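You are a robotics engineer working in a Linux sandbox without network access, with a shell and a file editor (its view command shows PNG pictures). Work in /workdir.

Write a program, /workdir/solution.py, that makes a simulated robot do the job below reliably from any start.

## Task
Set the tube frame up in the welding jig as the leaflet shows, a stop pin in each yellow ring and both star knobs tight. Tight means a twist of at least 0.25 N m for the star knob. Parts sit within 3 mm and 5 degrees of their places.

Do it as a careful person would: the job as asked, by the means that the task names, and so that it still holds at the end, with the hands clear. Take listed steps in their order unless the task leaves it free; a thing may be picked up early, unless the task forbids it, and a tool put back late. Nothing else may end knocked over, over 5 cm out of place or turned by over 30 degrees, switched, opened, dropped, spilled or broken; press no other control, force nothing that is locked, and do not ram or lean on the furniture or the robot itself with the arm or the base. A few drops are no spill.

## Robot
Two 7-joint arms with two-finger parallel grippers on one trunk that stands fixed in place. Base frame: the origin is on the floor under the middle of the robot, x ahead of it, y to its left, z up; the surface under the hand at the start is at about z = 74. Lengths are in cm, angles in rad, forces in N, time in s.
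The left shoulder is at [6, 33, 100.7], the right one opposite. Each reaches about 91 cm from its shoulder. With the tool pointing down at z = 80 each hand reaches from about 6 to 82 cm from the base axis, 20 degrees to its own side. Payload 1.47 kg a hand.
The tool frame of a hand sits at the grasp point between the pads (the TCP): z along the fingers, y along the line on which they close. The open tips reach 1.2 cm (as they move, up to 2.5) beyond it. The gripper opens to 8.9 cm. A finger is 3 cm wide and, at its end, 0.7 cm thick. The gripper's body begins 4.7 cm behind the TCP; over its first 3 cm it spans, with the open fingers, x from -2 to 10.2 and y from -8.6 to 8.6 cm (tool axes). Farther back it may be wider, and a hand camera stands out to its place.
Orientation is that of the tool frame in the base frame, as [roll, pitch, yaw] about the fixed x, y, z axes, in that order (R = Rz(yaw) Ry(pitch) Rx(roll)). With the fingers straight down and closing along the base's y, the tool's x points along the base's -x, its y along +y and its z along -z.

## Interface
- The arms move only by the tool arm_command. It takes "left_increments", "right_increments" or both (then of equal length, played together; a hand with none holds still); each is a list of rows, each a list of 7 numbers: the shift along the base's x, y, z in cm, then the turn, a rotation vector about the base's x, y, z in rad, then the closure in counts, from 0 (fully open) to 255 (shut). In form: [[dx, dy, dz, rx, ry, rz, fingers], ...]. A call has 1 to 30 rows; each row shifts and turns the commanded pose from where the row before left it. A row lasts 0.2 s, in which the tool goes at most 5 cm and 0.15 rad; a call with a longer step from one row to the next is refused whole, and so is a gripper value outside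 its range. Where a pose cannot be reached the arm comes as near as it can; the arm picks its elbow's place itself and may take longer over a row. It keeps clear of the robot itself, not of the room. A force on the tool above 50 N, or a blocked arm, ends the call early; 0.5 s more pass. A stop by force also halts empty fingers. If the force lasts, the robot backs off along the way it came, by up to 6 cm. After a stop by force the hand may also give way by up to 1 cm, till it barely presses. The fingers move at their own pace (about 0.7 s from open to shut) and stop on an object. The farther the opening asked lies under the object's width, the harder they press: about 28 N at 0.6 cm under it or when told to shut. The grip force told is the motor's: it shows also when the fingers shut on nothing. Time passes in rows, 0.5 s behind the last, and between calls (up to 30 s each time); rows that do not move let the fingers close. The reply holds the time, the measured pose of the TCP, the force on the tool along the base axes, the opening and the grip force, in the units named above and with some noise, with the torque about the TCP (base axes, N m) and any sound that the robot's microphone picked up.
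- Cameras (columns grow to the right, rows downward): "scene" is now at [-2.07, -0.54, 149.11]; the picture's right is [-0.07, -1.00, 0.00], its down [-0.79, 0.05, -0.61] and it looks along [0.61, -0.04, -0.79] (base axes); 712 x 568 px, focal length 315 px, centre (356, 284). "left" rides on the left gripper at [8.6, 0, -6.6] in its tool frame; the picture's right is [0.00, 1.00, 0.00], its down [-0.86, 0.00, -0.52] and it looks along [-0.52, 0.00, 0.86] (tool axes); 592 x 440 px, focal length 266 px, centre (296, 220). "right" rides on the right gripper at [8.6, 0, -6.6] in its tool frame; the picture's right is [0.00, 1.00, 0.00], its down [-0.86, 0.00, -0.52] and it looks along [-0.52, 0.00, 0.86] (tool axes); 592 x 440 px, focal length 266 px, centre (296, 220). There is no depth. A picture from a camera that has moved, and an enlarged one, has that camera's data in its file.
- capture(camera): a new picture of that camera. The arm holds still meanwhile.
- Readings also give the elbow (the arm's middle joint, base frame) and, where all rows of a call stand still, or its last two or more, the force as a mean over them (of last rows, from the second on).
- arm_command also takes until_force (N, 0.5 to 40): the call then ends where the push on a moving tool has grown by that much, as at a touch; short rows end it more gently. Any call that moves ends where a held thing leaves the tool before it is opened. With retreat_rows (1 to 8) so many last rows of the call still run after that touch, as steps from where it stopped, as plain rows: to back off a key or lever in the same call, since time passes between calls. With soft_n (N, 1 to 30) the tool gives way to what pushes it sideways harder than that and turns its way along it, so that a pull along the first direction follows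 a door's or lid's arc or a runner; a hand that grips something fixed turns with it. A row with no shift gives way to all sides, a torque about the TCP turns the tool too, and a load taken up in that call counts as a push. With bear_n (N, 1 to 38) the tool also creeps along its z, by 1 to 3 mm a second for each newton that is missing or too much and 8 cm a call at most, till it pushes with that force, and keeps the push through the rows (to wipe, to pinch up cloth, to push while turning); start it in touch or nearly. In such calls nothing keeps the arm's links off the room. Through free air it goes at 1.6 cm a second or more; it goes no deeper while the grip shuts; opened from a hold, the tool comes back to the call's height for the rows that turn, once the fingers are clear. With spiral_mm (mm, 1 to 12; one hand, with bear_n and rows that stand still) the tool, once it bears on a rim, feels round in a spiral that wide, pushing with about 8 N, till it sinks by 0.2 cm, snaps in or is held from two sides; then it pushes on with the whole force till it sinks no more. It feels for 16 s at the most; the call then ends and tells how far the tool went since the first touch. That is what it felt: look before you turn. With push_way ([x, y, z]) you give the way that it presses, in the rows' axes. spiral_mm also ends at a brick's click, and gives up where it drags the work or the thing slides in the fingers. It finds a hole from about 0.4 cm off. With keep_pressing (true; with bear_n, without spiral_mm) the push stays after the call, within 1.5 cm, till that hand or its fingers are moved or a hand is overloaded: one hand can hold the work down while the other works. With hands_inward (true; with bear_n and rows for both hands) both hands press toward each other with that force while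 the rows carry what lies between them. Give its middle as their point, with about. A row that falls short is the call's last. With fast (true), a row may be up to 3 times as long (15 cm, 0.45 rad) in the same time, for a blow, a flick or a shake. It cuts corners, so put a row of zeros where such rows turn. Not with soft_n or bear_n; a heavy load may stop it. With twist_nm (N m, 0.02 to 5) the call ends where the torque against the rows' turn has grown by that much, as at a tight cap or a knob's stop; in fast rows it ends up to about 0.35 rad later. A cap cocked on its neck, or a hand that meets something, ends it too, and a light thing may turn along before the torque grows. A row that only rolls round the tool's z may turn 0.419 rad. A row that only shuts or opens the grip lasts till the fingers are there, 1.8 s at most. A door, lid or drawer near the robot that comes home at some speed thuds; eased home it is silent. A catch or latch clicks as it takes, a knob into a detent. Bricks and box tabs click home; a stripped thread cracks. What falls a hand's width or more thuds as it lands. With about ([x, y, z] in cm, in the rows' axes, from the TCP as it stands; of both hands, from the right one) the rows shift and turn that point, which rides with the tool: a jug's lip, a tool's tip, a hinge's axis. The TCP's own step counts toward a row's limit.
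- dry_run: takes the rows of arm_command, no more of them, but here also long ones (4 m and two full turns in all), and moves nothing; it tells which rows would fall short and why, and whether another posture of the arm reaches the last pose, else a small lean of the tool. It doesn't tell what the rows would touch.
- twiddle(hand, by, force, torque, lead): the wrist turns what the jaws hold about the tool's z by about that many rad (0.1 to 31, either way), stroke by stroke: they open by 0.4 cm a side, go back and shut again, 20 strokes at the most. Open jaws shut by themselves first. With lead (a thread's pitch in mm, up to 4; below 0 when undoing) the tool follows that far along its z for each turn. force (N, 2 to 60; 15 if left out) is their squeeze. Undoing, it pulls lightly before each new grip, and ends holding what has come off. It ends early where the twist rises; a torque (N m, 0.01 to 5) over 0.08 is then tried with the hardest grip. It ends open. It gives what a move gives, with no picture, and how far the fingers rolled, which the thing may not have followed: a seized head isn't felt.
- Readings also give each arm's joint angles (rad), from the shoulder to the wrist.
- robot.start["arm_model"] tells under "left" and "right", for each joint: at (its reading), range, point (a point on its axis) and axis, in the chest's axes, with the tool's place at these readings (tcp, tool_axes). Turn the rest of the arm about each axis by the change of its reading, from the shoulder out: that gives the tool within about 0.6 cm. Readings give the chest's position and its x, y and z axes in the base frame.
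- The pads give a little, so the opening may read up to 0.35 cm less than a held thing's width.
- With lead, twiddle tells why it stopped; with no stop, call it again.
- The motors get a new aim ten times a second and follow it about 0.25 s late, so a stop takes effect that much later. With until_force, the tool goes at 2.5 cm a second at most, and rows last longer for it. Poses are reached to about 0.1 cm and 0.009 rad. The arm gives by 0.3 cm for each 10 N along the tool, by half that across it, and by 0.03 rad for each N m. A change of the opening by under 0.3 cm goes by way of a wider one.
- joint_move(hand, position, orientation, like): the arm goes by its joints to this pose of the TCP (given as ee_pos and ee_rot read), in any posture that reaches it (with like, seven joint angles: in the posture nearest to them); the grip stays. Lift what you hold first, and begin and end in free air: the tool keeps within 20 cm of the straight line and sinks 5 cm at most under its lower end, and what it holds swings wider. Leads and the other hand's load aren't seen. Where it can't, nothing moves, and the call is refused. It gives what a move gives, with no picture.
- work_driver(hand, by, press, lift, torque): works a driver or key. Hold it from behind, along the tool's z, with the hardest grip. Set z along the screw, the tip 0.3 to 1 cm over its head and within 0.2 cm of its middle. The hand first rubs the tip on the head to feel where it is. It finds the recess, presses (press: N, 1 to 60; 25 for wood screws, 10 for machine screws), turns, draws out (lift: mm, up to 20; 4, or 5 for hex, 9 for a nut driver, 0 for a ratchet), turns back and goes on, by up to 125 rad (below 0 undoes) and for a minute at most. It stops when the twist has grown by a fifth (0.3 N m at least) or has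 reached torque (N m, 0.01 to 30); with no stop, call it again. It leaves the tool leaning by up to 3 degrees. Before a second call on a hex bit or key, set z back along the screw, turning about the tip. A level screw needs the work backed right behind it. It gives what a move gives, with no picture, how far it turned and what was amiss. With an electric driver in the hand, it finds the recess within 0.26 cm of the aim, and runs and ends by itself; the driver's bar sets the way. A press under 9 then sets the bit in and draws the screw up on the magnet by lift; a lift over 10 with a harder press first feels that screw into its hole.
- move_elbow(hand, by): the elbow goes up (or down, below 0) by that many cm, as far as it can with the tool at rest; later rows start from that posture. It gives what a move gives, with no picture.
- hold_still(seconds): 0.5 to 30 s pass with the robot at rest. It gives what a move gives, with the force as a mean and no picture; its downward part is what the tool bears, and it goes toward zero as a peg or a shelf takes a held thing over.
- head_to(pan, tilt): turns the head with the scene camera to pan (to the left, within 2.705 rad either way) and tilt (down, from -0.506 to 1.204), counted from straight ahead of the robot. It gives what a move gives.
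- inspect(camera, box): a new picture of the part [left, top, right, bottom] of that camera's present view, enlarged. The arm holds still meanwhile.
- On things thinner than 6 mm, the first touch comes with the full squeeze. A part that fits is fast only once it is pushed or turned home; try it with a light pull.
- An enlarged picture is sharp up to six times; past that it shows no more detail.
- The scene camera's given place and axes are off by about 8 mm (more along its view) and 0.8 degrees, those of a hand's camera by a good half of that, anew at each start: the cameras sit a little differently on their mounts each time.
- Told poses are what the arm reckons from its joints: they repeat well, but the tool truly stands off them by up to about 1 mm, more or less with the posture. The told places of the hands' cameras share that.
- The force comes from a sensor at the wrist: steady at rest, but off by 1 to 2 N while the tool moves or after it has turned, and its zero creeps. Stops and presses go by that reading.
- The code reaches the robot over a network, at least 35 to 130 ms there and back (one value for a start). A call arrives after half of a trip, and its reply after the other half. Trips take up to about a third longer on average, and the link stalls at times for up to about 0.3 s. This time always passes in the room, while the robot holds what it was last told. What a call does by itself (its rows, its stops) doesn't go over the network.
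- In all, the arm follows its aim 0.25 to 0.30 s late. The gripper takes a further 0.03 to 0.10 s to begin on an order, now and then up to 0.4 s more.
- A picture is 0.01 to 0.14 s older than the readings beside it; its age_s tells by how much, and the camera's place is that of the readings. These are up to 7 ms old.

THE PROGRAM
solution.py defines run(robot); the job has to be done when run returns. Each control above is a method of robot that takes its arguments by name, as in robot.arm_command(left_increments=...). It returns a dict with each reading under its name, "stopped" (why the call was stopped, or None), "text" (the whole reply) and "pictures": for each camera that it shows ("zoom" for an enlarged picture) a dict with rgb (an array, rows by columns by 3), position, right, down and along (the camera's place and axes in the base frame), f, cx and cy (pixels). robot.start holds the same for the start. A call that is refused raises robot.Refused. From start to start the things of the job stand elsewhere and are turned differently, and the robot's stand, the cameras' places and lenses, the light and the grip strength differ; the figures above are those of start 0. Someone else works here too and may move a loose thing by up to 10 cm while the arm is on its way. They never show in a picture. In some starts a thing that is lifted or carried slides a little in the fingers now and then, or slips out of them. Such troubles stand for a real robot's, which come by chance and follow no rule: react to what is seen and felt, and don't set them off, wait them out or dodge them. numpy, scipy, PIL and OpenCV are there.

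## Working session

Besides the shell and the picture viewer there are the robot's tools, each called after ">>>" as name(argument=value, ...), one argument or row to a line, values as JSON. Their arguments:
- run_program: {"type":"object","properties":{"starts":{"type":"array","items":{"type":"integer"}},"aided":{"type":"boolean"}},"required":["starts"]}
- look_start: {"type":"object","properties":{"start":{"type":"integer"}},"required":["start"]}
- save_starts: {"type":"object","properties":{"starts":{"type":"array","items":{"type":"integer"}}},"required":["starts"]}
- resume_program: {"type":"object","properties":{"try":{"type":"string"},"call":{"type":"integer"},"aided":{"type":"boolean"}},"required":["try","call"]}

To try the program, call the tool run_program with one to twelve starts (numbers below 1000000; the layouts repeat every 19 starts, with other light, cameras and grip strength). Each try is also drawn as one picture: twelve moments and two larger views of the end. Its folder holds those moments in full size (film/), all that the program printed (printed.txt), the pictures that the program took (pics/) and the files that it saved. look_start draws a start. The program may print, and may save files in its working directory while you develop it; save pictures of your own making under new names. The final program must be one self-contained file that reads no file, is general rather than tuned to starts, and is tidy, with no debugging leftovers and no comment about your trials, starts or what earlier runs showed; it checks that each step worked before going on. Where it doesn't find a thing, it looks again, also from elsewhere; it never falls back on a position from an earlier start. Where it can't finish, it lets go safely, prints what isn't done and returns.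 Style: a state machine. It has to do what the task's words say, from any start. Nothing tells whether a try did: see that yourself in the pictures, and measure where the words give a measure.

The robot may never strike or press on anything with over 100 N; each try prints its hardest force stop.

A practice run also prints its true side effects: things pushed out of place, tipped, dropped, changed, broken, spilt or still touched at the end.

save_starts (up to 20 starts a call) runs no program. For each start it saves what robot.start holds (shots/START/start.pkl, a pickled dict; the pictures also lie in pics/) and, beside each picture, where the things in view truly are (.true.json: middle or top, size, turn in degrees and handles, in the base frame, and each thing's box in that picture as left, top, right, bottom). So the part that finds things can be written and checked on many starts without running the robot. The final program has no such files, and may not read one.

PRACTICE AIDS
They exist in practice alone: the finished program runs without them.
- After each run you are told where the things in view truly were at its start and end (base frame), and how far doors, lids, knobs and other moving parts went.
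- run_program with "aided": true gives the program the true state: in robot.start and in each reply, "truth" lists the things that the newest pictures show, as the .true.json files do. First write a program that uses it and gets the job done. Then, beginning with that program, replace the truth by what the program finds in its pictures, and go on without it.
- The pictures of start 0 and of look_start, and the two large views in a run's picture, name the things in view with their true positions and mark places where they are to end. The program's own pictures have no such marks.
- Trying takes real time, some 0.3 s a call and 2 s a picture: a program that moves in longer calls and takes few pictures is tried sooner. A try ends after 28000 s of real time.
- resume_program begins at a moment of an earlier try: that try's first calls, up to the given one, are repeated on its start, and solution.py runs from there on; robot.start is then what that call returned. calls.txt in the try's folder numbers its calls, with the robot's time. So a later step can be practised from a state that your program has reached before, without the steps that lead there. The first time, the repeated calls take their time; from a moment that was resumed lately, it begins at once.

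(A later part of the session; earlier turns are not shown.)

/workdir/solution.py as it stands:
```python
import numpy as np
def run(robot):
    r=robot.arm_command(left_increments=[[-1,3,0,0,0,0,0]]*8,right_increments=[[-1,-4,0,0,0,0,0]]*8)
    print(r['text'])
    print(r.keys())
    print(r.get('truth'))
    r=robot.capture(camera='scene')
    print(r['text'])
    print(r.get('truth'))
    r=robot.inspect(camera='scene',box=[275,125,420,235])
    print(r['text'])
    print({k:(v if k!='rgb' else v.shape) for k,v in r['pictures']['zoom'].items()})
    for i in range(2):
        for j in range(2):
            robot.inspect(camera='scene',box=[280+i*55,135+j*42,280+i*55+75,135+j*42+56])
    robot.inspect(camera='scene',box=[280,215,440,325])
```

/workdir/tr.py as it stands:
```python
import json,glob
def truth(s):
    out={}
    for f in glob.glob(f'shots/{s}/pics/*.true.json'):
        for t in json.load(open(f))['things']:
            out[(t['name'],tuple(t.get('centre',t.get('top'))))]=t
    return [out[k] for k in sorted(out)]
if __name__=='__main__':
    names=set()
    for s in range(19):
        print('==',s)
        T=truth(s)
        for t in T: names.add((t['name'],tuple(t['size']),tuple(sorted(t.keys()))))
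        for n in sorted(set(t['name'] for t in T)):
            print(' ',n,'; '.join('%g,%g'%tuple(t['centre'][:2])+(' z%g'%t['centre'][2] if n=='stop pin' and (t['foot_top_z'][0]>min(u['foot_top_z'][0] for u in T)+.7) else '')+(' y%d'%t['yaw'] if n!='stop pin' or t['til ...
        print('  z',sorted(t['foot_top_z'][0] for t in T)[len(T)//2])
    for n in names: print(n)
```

>>> run_program(
  starts=[0],
  aided=true,
)

```text
start 0: the program ran to its end; ended at 3 s after 8 calls; force stops 0; side effects: none; picture: runs/002_start0/film.png
truly, at the start (base frame, cm): stop pin middle [42.5, 5.5, 76.0], turned 10.0 degrees; stop pin middle [37.1, 14.6, 76.0], turned -99.0 degrees; stop pin middle [70.5, 38.0, 76.0], turned -51.0 degrees; stop pin middle [37.8, 24.3, 76.0], turned -113.0 degrees; stop pin middle [59.5, 17.4, 76.0], turned 120.0 degrees; stop pin middle [88.6, 20.1, 76.0], turned 47.0 degrees; stop pin middle [36.9, 1.4, 76.0], turned -2.0 degrees; stop pin middle [51.4, 16.6, 75.2], turned -180.0 degrees; stop pin middle [81.4, 25.4, 76.0], turned -40.0 degrees; stop pin middle [76.1, 2.1, 76.0], turned 140.0 degrees; long mitred tube middle [54.8, -30.9, 75.2], turned 4.0 degrees; short mitred tube middle [56.9, -43.5, 75.2], turned 16.0 degrees; clamp bar middle [57.5, 32.5, 74.6], turned -90.0 degrees; long mitred tube middle [64.6, -36.4, 75.2], turned 0.0 degrees; short mitred tube middle [51.6, -56.7, 75.2], turned -130.0 degrees; clamp bar middle [44.7, 44.3, 74.6], turned -157.0 degrees
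truly, at the end (base frame, cm): stop pin middle [42.5, 5.5, 76.0], turned 10.0 degrees; stop pin middle [37.1, 14.6, 76.0], turned -99.0 degrees; stop pin middle [70.5, 38.0, 76.0], turned -51.0 degrees; stop pin middle [37.8, 24.3, 76.0], turned -113.0 degrees; stop pin middle [59.5, 17.4, 76.0], turned 120.0 degrees; stop pin middle [88.6, 20.1, 76.0], turned 47.0 degrees; stop pin middle [36.9, 1.4, 76.0], turned -2.0 degrees; stop pin middle [51.4, 16.6, 75.2], turned -180.0 degrees; stop pin middle [81.4, 25.4, 76.0], turned -40.0 degrees; stop pin middle [76.1, 2.1, 76.0], turned 140.0 degrees; long mitred tube middle [54.8, -30.9, 75.2], turned 4.0 degrees; short mitred tube middle [56.9, -43.5, 75.2], turned 16.0 degrees; clamp bar middle [57.5, 32.5, 74.6], turned -90.0 degrees; long mitred tube middle [64.6, -36.4, 75.2], turned 0.0 degrees; short mitred tube middle [51.6, -56.7, 75.2], turned -130.0 degrees; clamp bar middle [44.7, 44.3, 74.6], turned -157.0 degrees
5, 18.4, 1.2], 'yaw': -157.0, 'tilt': 0, 'foot_top_z': [74.0, 75.2]}]
taken
[{'name': 'stop pin', 'centre': [42.5, 5.5, 76.0], 'size': [2.4, 2.4, 4.1], 'yaw': 10.0, 'tilt': 0, 'foot_top_z': [74.0, 78.1]}, {'name': 'stop pin', 'centre': [37.1, 14.6, 76.0], 'size': [2.4, 2.4, 4.1], 'yaw': -99.0, 'tilt': 0, 'foot_top_z': [74.0, 78.1]}, {'name': 'stop pin', 'centre': [70.5, 38.0, 76.0], 'size': [2.4, 2.4, 4.1], 'yaw': -51.0, 'tilt': 0, 'foot_top_z': [74.0, 78.1]}, {'name': 'stop pin', 'centre': [37.8, 24.3, 76.0], 'size': [2.4, 2.4, 4.1], 'yaw': -113.0, 'tilt': 0, 'foot_top_z': [74.0, 78.1]}, {'name': 'stop pin', 'centre': [59.5, 17.4, 76.0], 'size': [2.4, 2.4, 4.1], 'yaw': 120.0, 'tilt': 0, 'foot_top_z': [74.0, 78.1]}, {'name': 'stop pin', 'centre': [88.6, 20.1, 76.0], 'size': [2.4, 2.4, 4.1], 'yaw':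 47.0, 'tilt': 0, 'foot_top_z': [74.0, 78.1]}, {'name': 'stop pin', 'centre': [36.9, 1.4, 76.0], 'size': [2.4, 2.4, 4.1], 'yaw': -2.0, 'tilt': 0, 'foot_top_z': [74.0, 78.1]}, {'name': 'stop pin', 'centre': [51.4, 16.6, 75.2], 'size': [2.4, 2.4, 4.1], 'yaw': -180.0, 'tilt': 90, 'foot_top_z': [73.8, 76.6]}, {'name': 'stop pin', 'centre': [81.4, 25.4, 76.0], 'size': [2.4, 2.4, 4.1], 'yaw': -40.0, 'tilt': 0, 'foot_top_z': [74.0, 78.1]}, {'name': 'stop pin', 'centre': [76.1, 2.1, 76.0], 'size': [2.4, 2.4, 4.1], 'yaw': 140.0, 'tilt': 0, 'foot_top_z': [74.0, 78.1]}, {'name': 'long mitred tube', 'centre': [54.8, -30.9, 75.2], 'size': [32.4, 2.5, 2.5], 'yaw': 4.0, 'tilt': 0, 'foot_top_z': [74.0, 76.5]}, {'name': 'short mitred tube', 'centre': [56.9, -43.5, 75.2], 'size': [17.4, 2.5, 2.5], 'yaw': 16.0, 'tilt': 0, 'foot_top_z': [74.0, 76.5]}, {'name': 'clamp bar', 'centre': [57.5, 32.5, 74.6], 'size': [2.5, 18.4, 1.2], 'yaw': -90.0, 'tilt': 0, 'foot_top_z': [74.0, 75.2]}, {'name': 'long mitred tube', 'centre': [64.6, -36.4, 75.2], 'size': [32.4, 2.5, 2.5], 'yaw': 0.0, 'tilt': 0, 'foot_top_z': [74.0, 76.5]}, {'name': 'short mitred tube', 'centre': [51.6, -56.7, 75.2], 'size': [17.4, 2.5, 2.5], 'yaw': -130.0, 'tilt': 0, 'foot_top_z': [74.0, 76.5]}, {'name': 'clamp bar', 'centre': [44.7, 44.3, 74.6], 'size': [2.5, 18.4, 1.2], 'yaw': -157.0, 'tilt': 0, 'foot_top_z': [74.0, 75.2]}]
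4.91 times; it has an f, cx and cy of its own
{'position': array([ -2.07,  -0.55, 149.11]), 'right': array([-0.0665, -0.9978,  0.    ]), 'down': array([-0.7871,  0.0525, -0.6145]), 'along': array([ 0.6132, -0.0409, -0.7889]), 'f': 1545.8, 'cx': 397.7, 'cy': 794.7, 'age_s': 0.099, 'rgb': (568, 712, 3)}
```

```bash
cd /workdir && ls -R runs | head -60; cut -c1-300 runs/002_start0/printed.txt | head -40; cat runs/002_start0/calls.txt
```

```text
runs:
002_start0

runs/002_start0:
calls.txt
film
film.png
pics
printed.txt
solution.py

runs/002_start0/film:
00_0s.png
01_0s.png
02_0s.png
03_2s.png
04_2s.png
05_2s.png
06_2s.png
07_2s.png
08_2s.png
09_3s.png
10_3s.png
11_3s.png

runs/002_start0/pics:
000_left.json
000_left.png
000_right.json
000_right.png
000_scene.json
000_scene.png
002_scene.json
002_scene.png
003_zoom.json
003_zoom.png
004_zoom.json
004_zoom.png
005_zoom.json
005_zoom.png
006_zoom.json
006_zoom.png
007_zoom.json
007_zoom.png
008_zoom.json
008_zoom.png
clock: 2.4
left_ee_pos: [33.82, 43.8, 103.03]
left_ee_rot: [-3.14, -0.002, -3.14]
left_ft_force: [0.0, -0.2, -0.3]
left_torque: [0.03, 0.01, 0.0]
left_width: 8.88
left_gripper_force: 0.0
left_joint angles: [1.091, -1.248, -0.805, 2.325, -0.785, 1.838, -2.625]
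left_elbow: [-2.99, 58.4, 113.39]
right_ee_pos: [29.58, -42.88, 109.24]
right_ee_rot: [3.14, 0.002, -3.141]
right_ft_force: [0.2, 0.1, 0.2]
right_torque: [-0.01, 0.03, 0.0]
right_width: 8.88
right_gripper_force: 0.0
right_joint angles: [0.764, -1.059, -0.583, 2.262, -0.517, 1.819, -2.829]
right_elbow: [-8.89, -51.29, 118.89]
left joints allow a turn about the tool's z of: [1.047, -6.283]
right joints allow a turn about the tool's z of: [6.283, -1.222]
chest position: [0.0, -0.0, 100.7]
chest axes: [[1.0, 0.0001, 0.0], [-0.0001, 1.0, 0.0], [0.0, 0.0, 1.0]]
head pan, tilt: [-0.066, 0.909]
dict_keys(['stopped', 'text', 'clock', 'left_ee_pos', 'left_ee_rot', 'left_ft_force', 'left_torque', 'left_width', 'left_gripper_force', 'left_joint angles', 'left_elbow', 'right_ee_pos', 'right_ee_rot', 'right_ft_force', 'right_torque', 'right_width', 'right_gripper_force', 'right_joint angles', 'r
[{'name': 'stop pin', 'centre': [42.5, 5.5, 76.0], 'size': [2.4, 2.4, 4.1], 'yaw': 10.0, 'tilt': 0, 'foot_top_z': [74.0, 78.1]}, {'name': 'stop pin', 'centre': [37.1, 14.6, 76.0], 'size': [2.4, 2.4, 4.1], 'yaw': -99.0, 'tilt': 0, 'foot_top_z': [74.0, 78.1]}, {'name': 'stop pin', 'centre': [70.5, 38.
taken
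[{'name': 'stop pin', 'centre': [42.5, 5.5, 76.0], 'size': [2.4, 2.4, 4.1], 'yaw': 10.0, 'tilt': 0, 'foot_top_z': [74.0, 78.1]}, {'name': 'stop pin', 'centre': [37.1, 14.6, 76.0], 'size': [2.4, 2.4, 4.1], 'yaw': -99.0, 'tilt': 0, 'foot_top_z': [74.0, 78.1]}, {'name': 'stop pin', 'centre': [70.5, 38.
4.91 times; it has an f, cx and cy of its own
{'position': array([ -2.07,  -0.55, 149.11]), 'right': array([-0.0665, -0.9978,  0.    ]), 'down': array([-0.7871,  0.0525, -0.6145]), 'along': array([ 0.6132, -0.0409, -0.7889]), 'f': 1545.8, 'cx': 397.7, 'cy': 794.7, 'age_s': 0.099, 'rgb': (568, 712, 3)}
1 2.4 s arm_command
2 2.5 s capture
3 2.6 s inspect
4 2.7 s inspect
5 2.8 s inspect
6 2.9 s inspect
7 3.0 s inspect
8 3.1 s inspect
```

View /workdir/runs/002_start0/film.png

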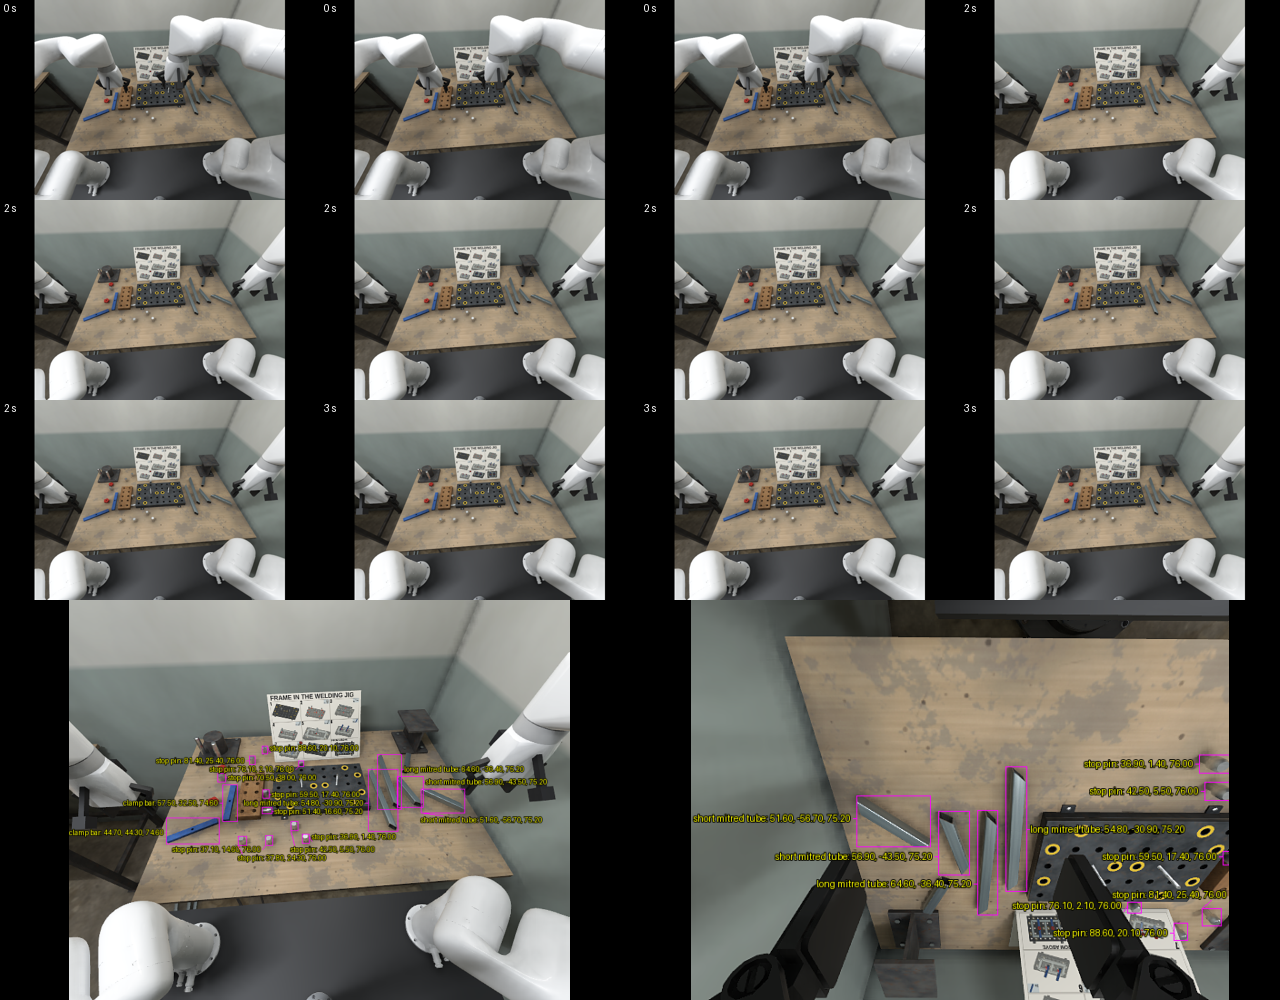

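View /workdir/runs/002_start0/pics/003_zoom.png

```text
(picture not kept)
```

View /workdir/runs/002_start0/pics/008_zoom.png

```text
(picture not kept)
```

View /workdir/runs/002_start0/pics/007_zoom.png

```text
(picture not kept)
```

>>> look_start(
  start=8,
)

```text
clock: 0.0
left_ee_pos: [36.39, 14.5, 108.16]
left_ee_rot: [3.142, 0.002, 3.142]
left_ft_force: [0.0, 0.0, 0.0]
left_torque: [0.0, 0.0, 0.0]
left_width: 8.88
left_gripper_force: 0.2
left_joint angles: [1.072, -0.461, -0.407, 2.112, -0.178, 1.457, -2.417]
left_elbow: [3.61, 41.59, 129.09]
right_ee_pos: [39.78, -23.76, 103.89]
right_ee_rot: [-3.14, 0.003, 3.142]
right_ft_force: [0.0, 0.0, 0.0]
right_torque: [0.0, 0.0, 0.0]
right_width: 8.88
right_gripper_force: 0.0
right_joint angles: [1.321, -0.696, -0.782, 2.234, -0.476, 1.454, -2.412]
right_elbow: [5.71, -49.3, 125.59]
chest position: [-0.01, -0.01, 100.71]
chest axes: [[1.0, 0.0004, 0.0], [-0.0004, 1.0, 0.0], [0.0, 0.0, 1.0]]
head pan, tilt: [-0.124, 0.899]
pictures: runs/003_start8/pics/000_scene.png, runs/003_start8/pics/000_right.png, runs/003_start8/pics/000_left.png
```

View /workdir/runs/003_start8/pics/000_left.png

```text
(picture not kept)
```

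>>> save_starts(
  starts=[19,28,1909],
)

```text
shots/19: start.pkl, pics/000_scene.true.json, pics/000_right.true.json, pics/000_left.true.json
shots/28: start.pkl, pics/000_scene.true.json, pics/000_right.true.json, pics/000_left.true.json
shots/1909: start.pkl, pics/000_scene.true.json, pics/000_right.true.json, pics/000_left.true.json
```

```bash
cd /workdir && which gcc cc g++ clang; python3 -c "
import cv2,scipy,numpy,PIL;print(cv2.__version__,scipy.__version__,numpy.__version__,PIL.__version__)
import pkgutil;print([m.name for m in pkgutil.iter_modules() if 'site-packages' in str(m.module_finder)])"
mkdir -p dev; cat > dev/base0.py <<'E'
import numpy as np, time, pickle
from scipy.spatial.transform import Rotation as Rot
def tool(yaw,tilt=0.0):
    # yaw: azimuth of the camera side; tilt>0: fingers point toward the camera side (camera rises)
    return (Rot.from_euler('z',yaw,degrees=True)*Rot.from_euler('y',-tilt,degrees=True)*Rot.from_euler('x',np.pi)).as_matrix()
class B:
    def __init__(s,robot):
        s.r=robot; s.last=robot.start; s.g={'left':0,'right':0}; s.log=[]
    def pose(s,h):
        return np.array(s.last[h+'_ee_pos']),Rot.from_euler('xyz',s.last[h+'_ee_rot']).as_matrix()
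    def cmd(s,h,rows,**k):
        s.last=s.r.arm_command(**{h+'_increments':[[float(x) for x in r] for r in rows]},**k)
        if s.last['stopped']: print('STOP',s.last['stopped'])
        return s.last
    def go(s,h,p=None,R=None,g=None,v=4.0,**k):
        p0,R0=s.pose(h)
        p=p0 if p is None else np.array(p,float); R=R0 if R is None else R
        if g is not None: s.g[h]=g
        w=Rot.from_matrix(R@R0.T).as_rotvec(); d=p-p0
        n=int(max(1,np.ceil(np.linalg.norm(d)/v),np.ceil(np.linalg.norm(w)/.14)))
        rows=[[*(d/n),*(w/n),s.g[h]]]*n
        for i in range(0,n,30): s.cmd(h,rows[i:i+30],**k)
        p1,R1=s.pose(h)
        print(h,'t',s.last['clock'],'at',p1,'err',np.round(p1-p,2),np.round(Rot.from_matrix(R1@R.T).as_rotvec(),3),'F',s.last[h+'_ft_force'],'w',s.last[h+'_width'],s.last[h+'_gripper_force'],'q',np.round(s.last[h+'_joint angles'],2))
        return s.last
    def cap(s,c,box=None):
        r=s.r.capture(camera=c) if box is None else s.r.inspect(camera=c,box=[int(b) for b in box])
        p=list(r['pictures'].values())[0]
        s.log.append((c,box,p,{k:v for k,v in s.last.items() if k!='pictures'}))
        return p
    def zoom(s,c,P,z):
        if c=='scene':
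            p=s.r.start['pictures']['scene']; C=p['position']; M=np.array([p['right'],p['down'],p['along']])
        else:
            p=s.r.start['pictures'][c]; t,R=s.pose(c); C=t+R@[8.6,0,-6.6]; M=np.array([[0,1,0],[-.856,0,-.517],[-.517,0,.856]])@R.T
        q=M@(np.array(P)-C); u=p['cx']+p['f']*q[0]/q[2]; v=p['cy']+p['f']*q[1]/q[2]
        H,W=p['rgb'].shape[:2]; w=W/z/2;h=H/z/2
        u=np.clip(u,w,W-w);v=np.clip(v,h,H-h)
        return s.cap(c,[u-w,v-h,u+w,v+h])
    def save(s):
        pickle.dump(s.log,open('log.pkl','wb'))
E
cat dev/base0.py - > solution.py <<'E'
def run(robot):
    t0=time.time()
    b=B(robot)
    b.go('right',[32,-45,105])
    b.go('left',[50,5,100],tool(230));b.cap('left')
    b.go('left',[55,-2,98],tool(270));b.cap('left')
    b.go('left',[55,0,98],tool(330));b.cap('left')
    b.go('left',[55,0,95],tool(350,30));b.cap('left')
    b.go('left',[58,0,98],tool(420));b.cap('left')
    b.go('left',[58,-2,96],tool(450));b.cap('left')
    b.go('left',[50,5,92],tool(360,40));b.cap('left')
    b.go('left',[33,6,84],tool(360,55));b.cap('left')
    b.zoom('left',[42.5,5.5,76],4)
    b.zoom('left',[61,2,80],6)
    b.go('left',[40,16,90],tool(360,45));b.cap('left')
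    b.zoom('left',[51.4,16.6,75],4)
    b.go('left',[50,40,86],tool(360,50));b.cap('left')
    b.zoom('left',[58,39,75],4)
    b.go('left',[45,20,105],tool(270,20))
    b.go('right',[45,-12,100],tool(180))
    b.go('left',[45,14,96],tool(270,90));b.cap('left')
    b.go('left',[45,10,98],tool(270,115));b.cap('left')
    b.zoom('left',[45,-12,104],2)
    b.go('right',[45,-12,100],tool(90));b.cap('left')
    b.zoom('left',[45,-12,104],2)
    for g in (100,150,190,255):
        b.go('right',g=g);b.zoom('left',[45,-12,104],2)
    b.cap('right')
    print(b.last['text'])
    print(robot.dry_run(left_increments=[[60,0,0,0,0,0,0]]))
    b.save()
    print(time.time()-t0)
E
python3 -c "
from tr import truth
for s in (0,19,9,28,1909): print(s,[t['centre'][:2] for t in truth(s)])"
```

```text
4.12.0 1.16.1 2.3.5 12.3.0
['OpenGL', 'PIL', 'absl', 'etils', 'fsspec', 'glfw', 'importlib_resources', 'mujoco', 'numpy', 'scipy', 'typing_extensions', 'zipp']
0 [[44.7, 44.3], [57.5, 32.5], [54.8, -30.9], [64.6, -36.4], [51.6, -56.7], [56.9, -43.5], [36.9, 1.4], [37.1, 14.6], [37.8, 24.3], [42.5, 5.5], [51.4, 16.6], [59.5, 17.4], [70.5, 38.0], [76.1, 2.1], [81.4, 25.4], [88.6, 20.1]]
19 [[44.7, 44.3], [57.5, 32.5], [54.8, -30.9], [64.6, -36.4], [51.6, -56.7], [56.9, -43.5], [36.9, 1.4], [37.1, 14.6], [37.8, 24.3], [42.5, 5.5], [51.4, 16.6], [59.5, 17.4], [70.5, 38.0], [76.1, 2.1], [81.4, 25.4], [88.6, 20.1]]
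9 [[30.7, 11.6], [55.6, 39.8], [64.5, -25.5], [67.5, -35.6], [62.0, -41.6], [65.8, -21.8], [39.2, -2.5], [40.0, 26.6], [48.7, 51.6], [52.0, 21.1], [64.3, 55.8], [71.6, 21.4], [76.0, 29.6], [81.5, 29.6], [87.3, 28.6], [92.8, 31.7]]
28 [[30.7, 11.6], [55.6, 39.8], [64.5, -25.5], [67.5, -35.6], [62.0, -41.6], [65.8, -21.8], [39.2, -2.4], [40.0, 26.6], [48.6, 51.7], [52.0, 21.1], [64.3, 55.8], [71.5, 21.4], [76.0, 29.6], [81.5, 29.6], [87.3, 28.7], [92.7, 31.8]]
1909 [[30.7, 11.6], [55.6, 39.8], [64.5, -25.5], [67.5, -35.6], [62.0, -41.6], [65.8, -21.8], [39.2, -2.5], [40.0, 26.6], [48.7, 51.6], [52.0, 21.1], [64.3, 55.8], [71.6, 21.4], [76.0, 29.6], [81.5, 29.6], [87.3, 28.6], [92.8, 31.7]]which: no gcc in (/usr/local/sbin:/usr/local/bin:/usr/sbin:/usr/bin:/sbin:/bin)
which: no cc in (/usr/local/sbin:/usr/local/bin:/usr/sbin:/usr/bin:/sbin:/bin)
which: no g++ in (/usr/local/sbin:/usr/local/bin:/usr/sbin:/usr/bin:/sbin:/bin)
which: no clang in (/usr/local/sbin:/usr/local/bin:/usr/sbin:/usr/bin:/sbin:/bin)
```

>>> run_program(
  starts=[0],
)

```text
start 0: the program ran to its end; ended at 44 s after 45 calls; force stops 0; side effects: none; picture: runs/005_start0/film.png
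truly, at the start (base frame, cm): stop pin middle [42.5, 5.5, 76.0], turned 10.0 degrees; stop pin middle [37.1, 14.6, 76.0], turned -99.0 degrees; stop pin middle [70.5, 38.0, 76.0], turned -51.0 degrees; stop pin middle [37.8, 24.3, 76.0], turned -113.0 degrees; stop pin middle [59.5, 17.4, 76.0], turned 120.0 degrees; stop pin middle [88.6, 20.1, 76.0], turned 47.0 degrees; stop pin middle [36.9, 1.4, 76.0], turned -2.0 degrees; stop pin middle [51.4, 16.6, 75.2], turned -180.0 degrees; stop pin middle [81.4, 25.4, 76.0], turned -40.0 degrees; stop pin middle [76.1, 2.1, 76.0], turned 140.0 degrees; long mitred tube middle [54.8, -30.9, 75.2], turned 4.0 degrees; short mitred tube middle [56.9, -43.5, 75.2], turned 16.0 degrees; clamp bar middle [57.5, 32.5, 74.6], turned -90.0 degrees; long mitred tube middle [64.6, -36.4, 75.2], turned 0.0 degrees; short mitred tube middle [51.6, -56.7, 75.2], turned -130.0 degrees; clamp bar middle [44.7, 44.3, 74.6], turned -157.0 degrees
truly, at the end (base frame, cm): stop pin middle [42.5, 5.5, 76.0], turned 10.0 degrees; stop pin middle [37.1, 14.6, 76.0], turned -99.0 degrees; stop pin middle [70.5, 38.0, 76.0], turned -51.0 degrees; stop pin middle [37.8, 24.3, 76.0], turned -113.0 degrees; stop pin middle [88.6, 20.1, 76.0], turned 47.0 degrees; stop pin middle [36.9, 1.4, 76.0], turned -2.0 degrees; stop pin middle [51.4, 16.6, 75.2], turned -180.0 degrees; stop pin middle [81.4, 25.4, 76.0], turned -40.0 degrees; stop pin middle [76.1, 2.1, 76.0], turned 140.0 degrees; long mitred tube middle [54.8, -30.9, 75.2], turned 4.0 degrees; short mitred tube middle [56.9, -43.5, 75.2], turned 16.0 degrees; clamp bar middle [57.5, 32.5, 74.6], turned -90.0 degrees; long mitred tube middle [64.6, -36.4, 75.2], turned 0.0 degrees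; short mitred tube middle [51.6, -56.7, 75.2], turned -130.0 degrees; clamp bar middle [44.7, 44.3, 74.6], turned -157.0 degrees; square-cut tube middle [74.5, -48.7, 75.2], turned 155.0 degrees
.3, 0.5, -0.1] w 8.88 0.1 q [ 1.66 -0.96 -1.06  2.13 -0.56  1.35 -0.76]
right t 31.2 at [ 45.01 -11.99  99.97] err [ 0.01  0.01 -0.03] [-0.002 -0.     0.002] F [0.1, -0.1, 0.3] w 8.88 0.0 q [ 1.28 -0.15 -0.74  2.06 -0.11  1.19 -2.56]
left t 33.6 at [44.87 13.88 96.  ] err [-0.13 -0.12  0.  ] [ 0.    -0.    -0.003] F [0.4, 0.6, -0.1] w 8.88 0.0 q [ 1.55 -1.85 -1.72  2.5  -0.47  0.68 -1.35]
left t 35.3 at [45.05 10.06 98.02] err [0.05 0.06 0.02] [ 0.003 -0.001  0.008] F [-0.4, 0.4, -0.4] w 8.88 0.0 q [ 1.65 -2.02 -1.84  2.47  0.01  0.59 -1.88]
right t 38.5 at [ 45.03 -12.04 100.01] err [ 0.03 -0.04  0.01] [ 0.005 -0.002  0.002] F [-0.2, 0.5, -0.1] w 8.88 0.1 q [ 1.18 -0.14 -0.65  2.07 -0.09  1.18 -1.01]
right t 40.0 at [ 45.03 -12.03 100.01] err [0.   0.01 0.  ] [-0.    -0.    -0.002] F [-0.3, 0.3, 0.0] w 5.41 0.0 q [ 1.18 -0.14 -0.65  2.07 -0.09  1.18 -1.01]
right t 41.1 at [ 45.03 -12.03 100.01] err [0. 0. 0.] [0. 0. 0.] F [-0.2, 0.6, -0.3] w 3.7 0.0 q [ 1.18 -0.14 -0.65  2.07 -0.09  1.18 -1.01]
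right t 42.2 at [ 45.03 -12.03 100.01] err [0. 0. 0.] [0. 0. 0.] F [-0.3, 0.3, -0.1] w 2.28 0.0 q [ 1.18 -0.14 -0.65  2.07 -0.09  1.18 -1.01]
right t 43.3 at [ 45.03 -12.03 100.01] err [0. 0. 0.] [0. 0. 0.] F [0.0, 0.4, 0.0] w 0.0 22.8 q [ 1.18 -0.14 -0.65  2.07 -0.09  1.18 -1.01]
clock: 43.3
left_ee_pos: [45.04, 10.08, 98.04]
left_ee_rot: [-0.002, -1.138, 1.581]
left_ft_force: [0.0, 0.8, 0.1]
left_mean force: [-0.02, 0.56, 0.18]
left_torque: [0.12, 0.03, 0.08]
left_width: 8.88
left_gripper_force: 0.1
left_joint angles: [1.648, -2.023, -1.838, 2.47, 0.007, 0.592, -1.88]
left_elbow: [13.0, 58.3, 86.68]
right_ee_pos: [45.03, -12.03, 100.01]
right_ee_rot: [3.14, -0.005, 1.571]
right_ft_force: [0.0, 0.4, 0.0]
right_mean force: [0.02, 0.31, 0.0]
right_torque: [-0.05, 0.01, -0.01]
right_width: 0.0
right_gripper_force: 22.8
right_joint angles: [1.176, -0.141, -0.649, 2.068, -0.087, 1.183, -1.007]
right_elbow: [8.9, -34.2, 130.3]
right joints allow a turn about the tool's z of: [4.014, -2.094]
chest position: [0.0, -0.0, 100.7]
chest axes: [[1.0, 0.0, 0.0], [0.0, 1.0, 0.0], [0.0, 0.0, 1.0]]
head pan, tilt: [-0.066, 0.909]
{'stopped': None, 'text': 'left hand would fall short: row 1 (row 1: the arm is stretched; short by 27.7 cm and 0.0 rad; no clear posture reaches the last pose from here)', 'left hand would fall short': 'row 1 (row 1: the arm is stretched; short by 27.7 cm and 0.0 rad; no clear posture reaches the last pose from here)', 'pictures': {}}
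54.591389179229736
```

```bash
cd /workdir && cat > dev/mont.py <<'E'
import sys,glob
from PIL import Image,ImageDraw
def mont(files,out,cols=3,w=592):
    ims=[Image.open(f).convert('RGB') if isinstance(f,str) else Image.fromarray(f) for f in files]
    h=max(int(im.height*w/im.width) for im in ims)
    W=Image.new('RGB',(w*min(cols,len(ims)),h*((len(ims)+cols-1)//cols)))
    for j,im in enumerate(ims):
        im=im.resize((w,int(im.height*w/im.width)),Image.LANCZOS)
        if isinstance(files[j],str): ImageDraw.Draw(im).text((3,3),files[j].split('/')[-1],fill=(255,255,0))
        W.paste(im,((j%cols)*w,(j//cols)*h))
    W.save(out)
if __name__=='__main__':
    run=glob.glob('/workdir/runs/%03d_*'%int(sys.argv[1]))[0]
    cols=int(sys.argv[2]); w=int(sys.argv[3])
    allf=sorted(glob.glob(run+'/pics/*.png'),key=lambda f:int(f.split('/')[-1].split('_')[0]))
    fs=[]
    for a in sys.argv[4:]:
        lo,hi=(a.split('-')+[a])[:2]
        fs+=[f for f in allf if int(lo)<=int(f.split('/')[-1].split('_')[0])<=int(hi)]
    mont(fs,'/workdir/pics/m.png',cols,w)
E
ls runs/005_start0 runs/005_start0/pics | grep -v json | tr '\n' ' '; python3 dev/mont.py 5 3 592 1-25
```

```text
runs/005_start0: calls.txt film film.png log.pkl pics printed.txt solution.py  runs/005_start0/pics: 000_left.png 000_right.png 000_scene.png 003_left.png 006_left.png 008_left.png 010_left.png 013_left.png 015_left.png 018_left.png 020_left.png 021_zoom.png 022_zoom.png 024_left.png 025_zoom.png 028_left.png 029_zoom.png 034_left.png 036_left.png 037_zoom.png 040_left.png 041_zoom.png 043_zoom.png 045_zoom.png 047_zoom.png 049_zoom.png 050_right.png 
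```

View /workdir/pics/m.png

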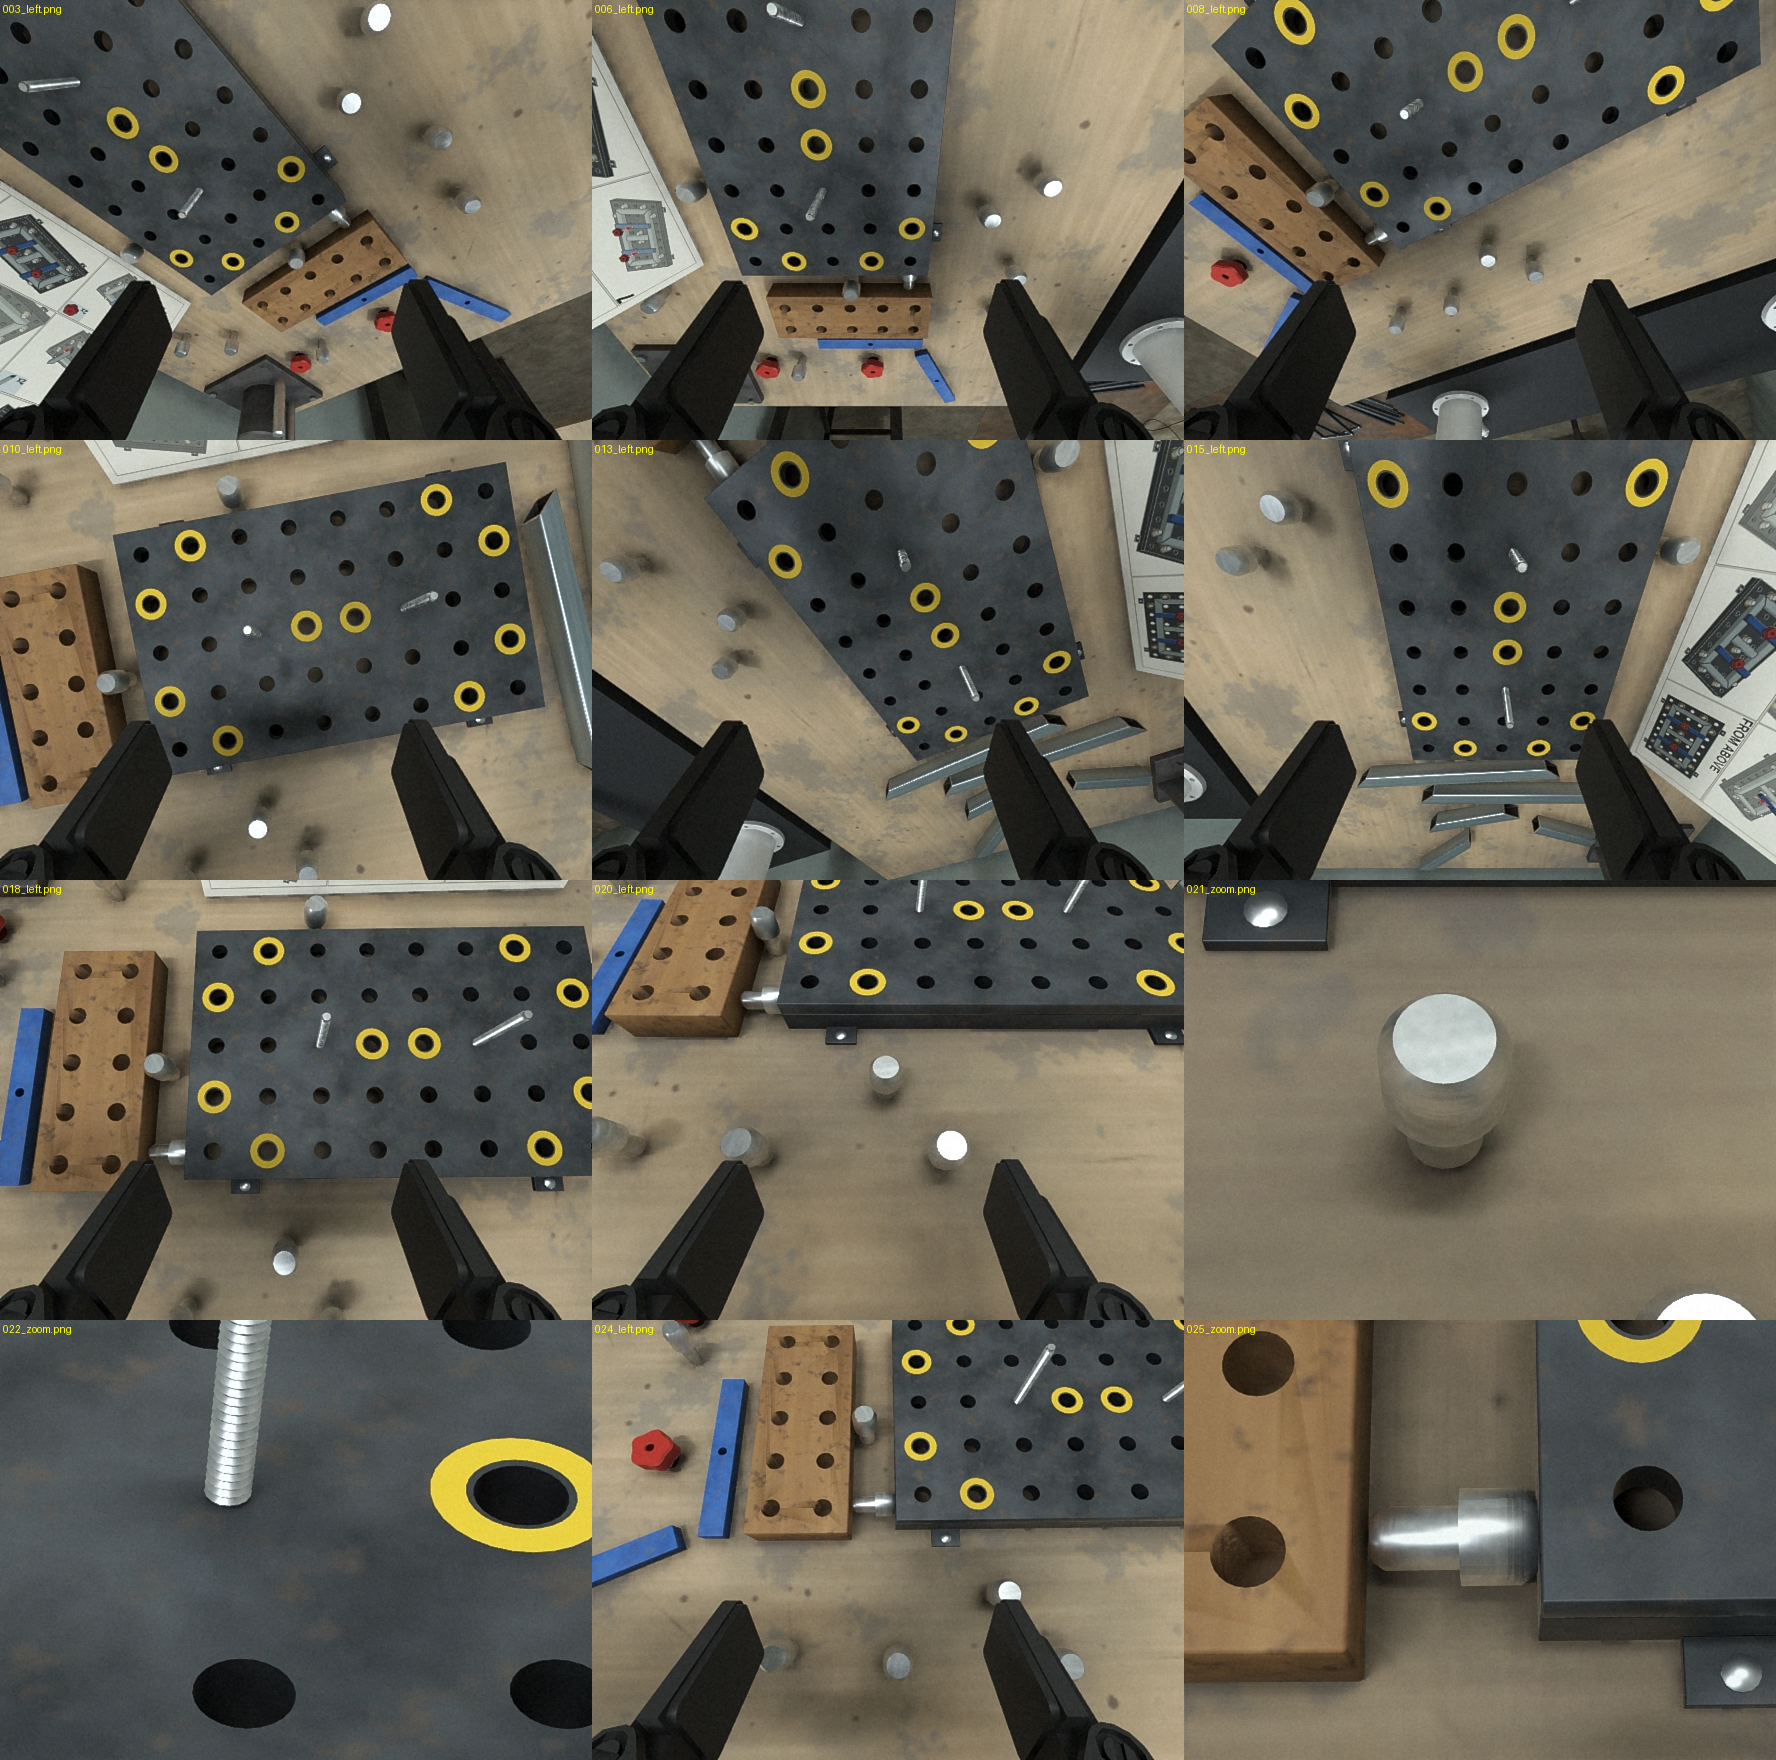

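```bash
cd /workdir && python3 dev/mont.py 5 3 592 28-29 34-43 47-47 50
```

```text
(no output)
```

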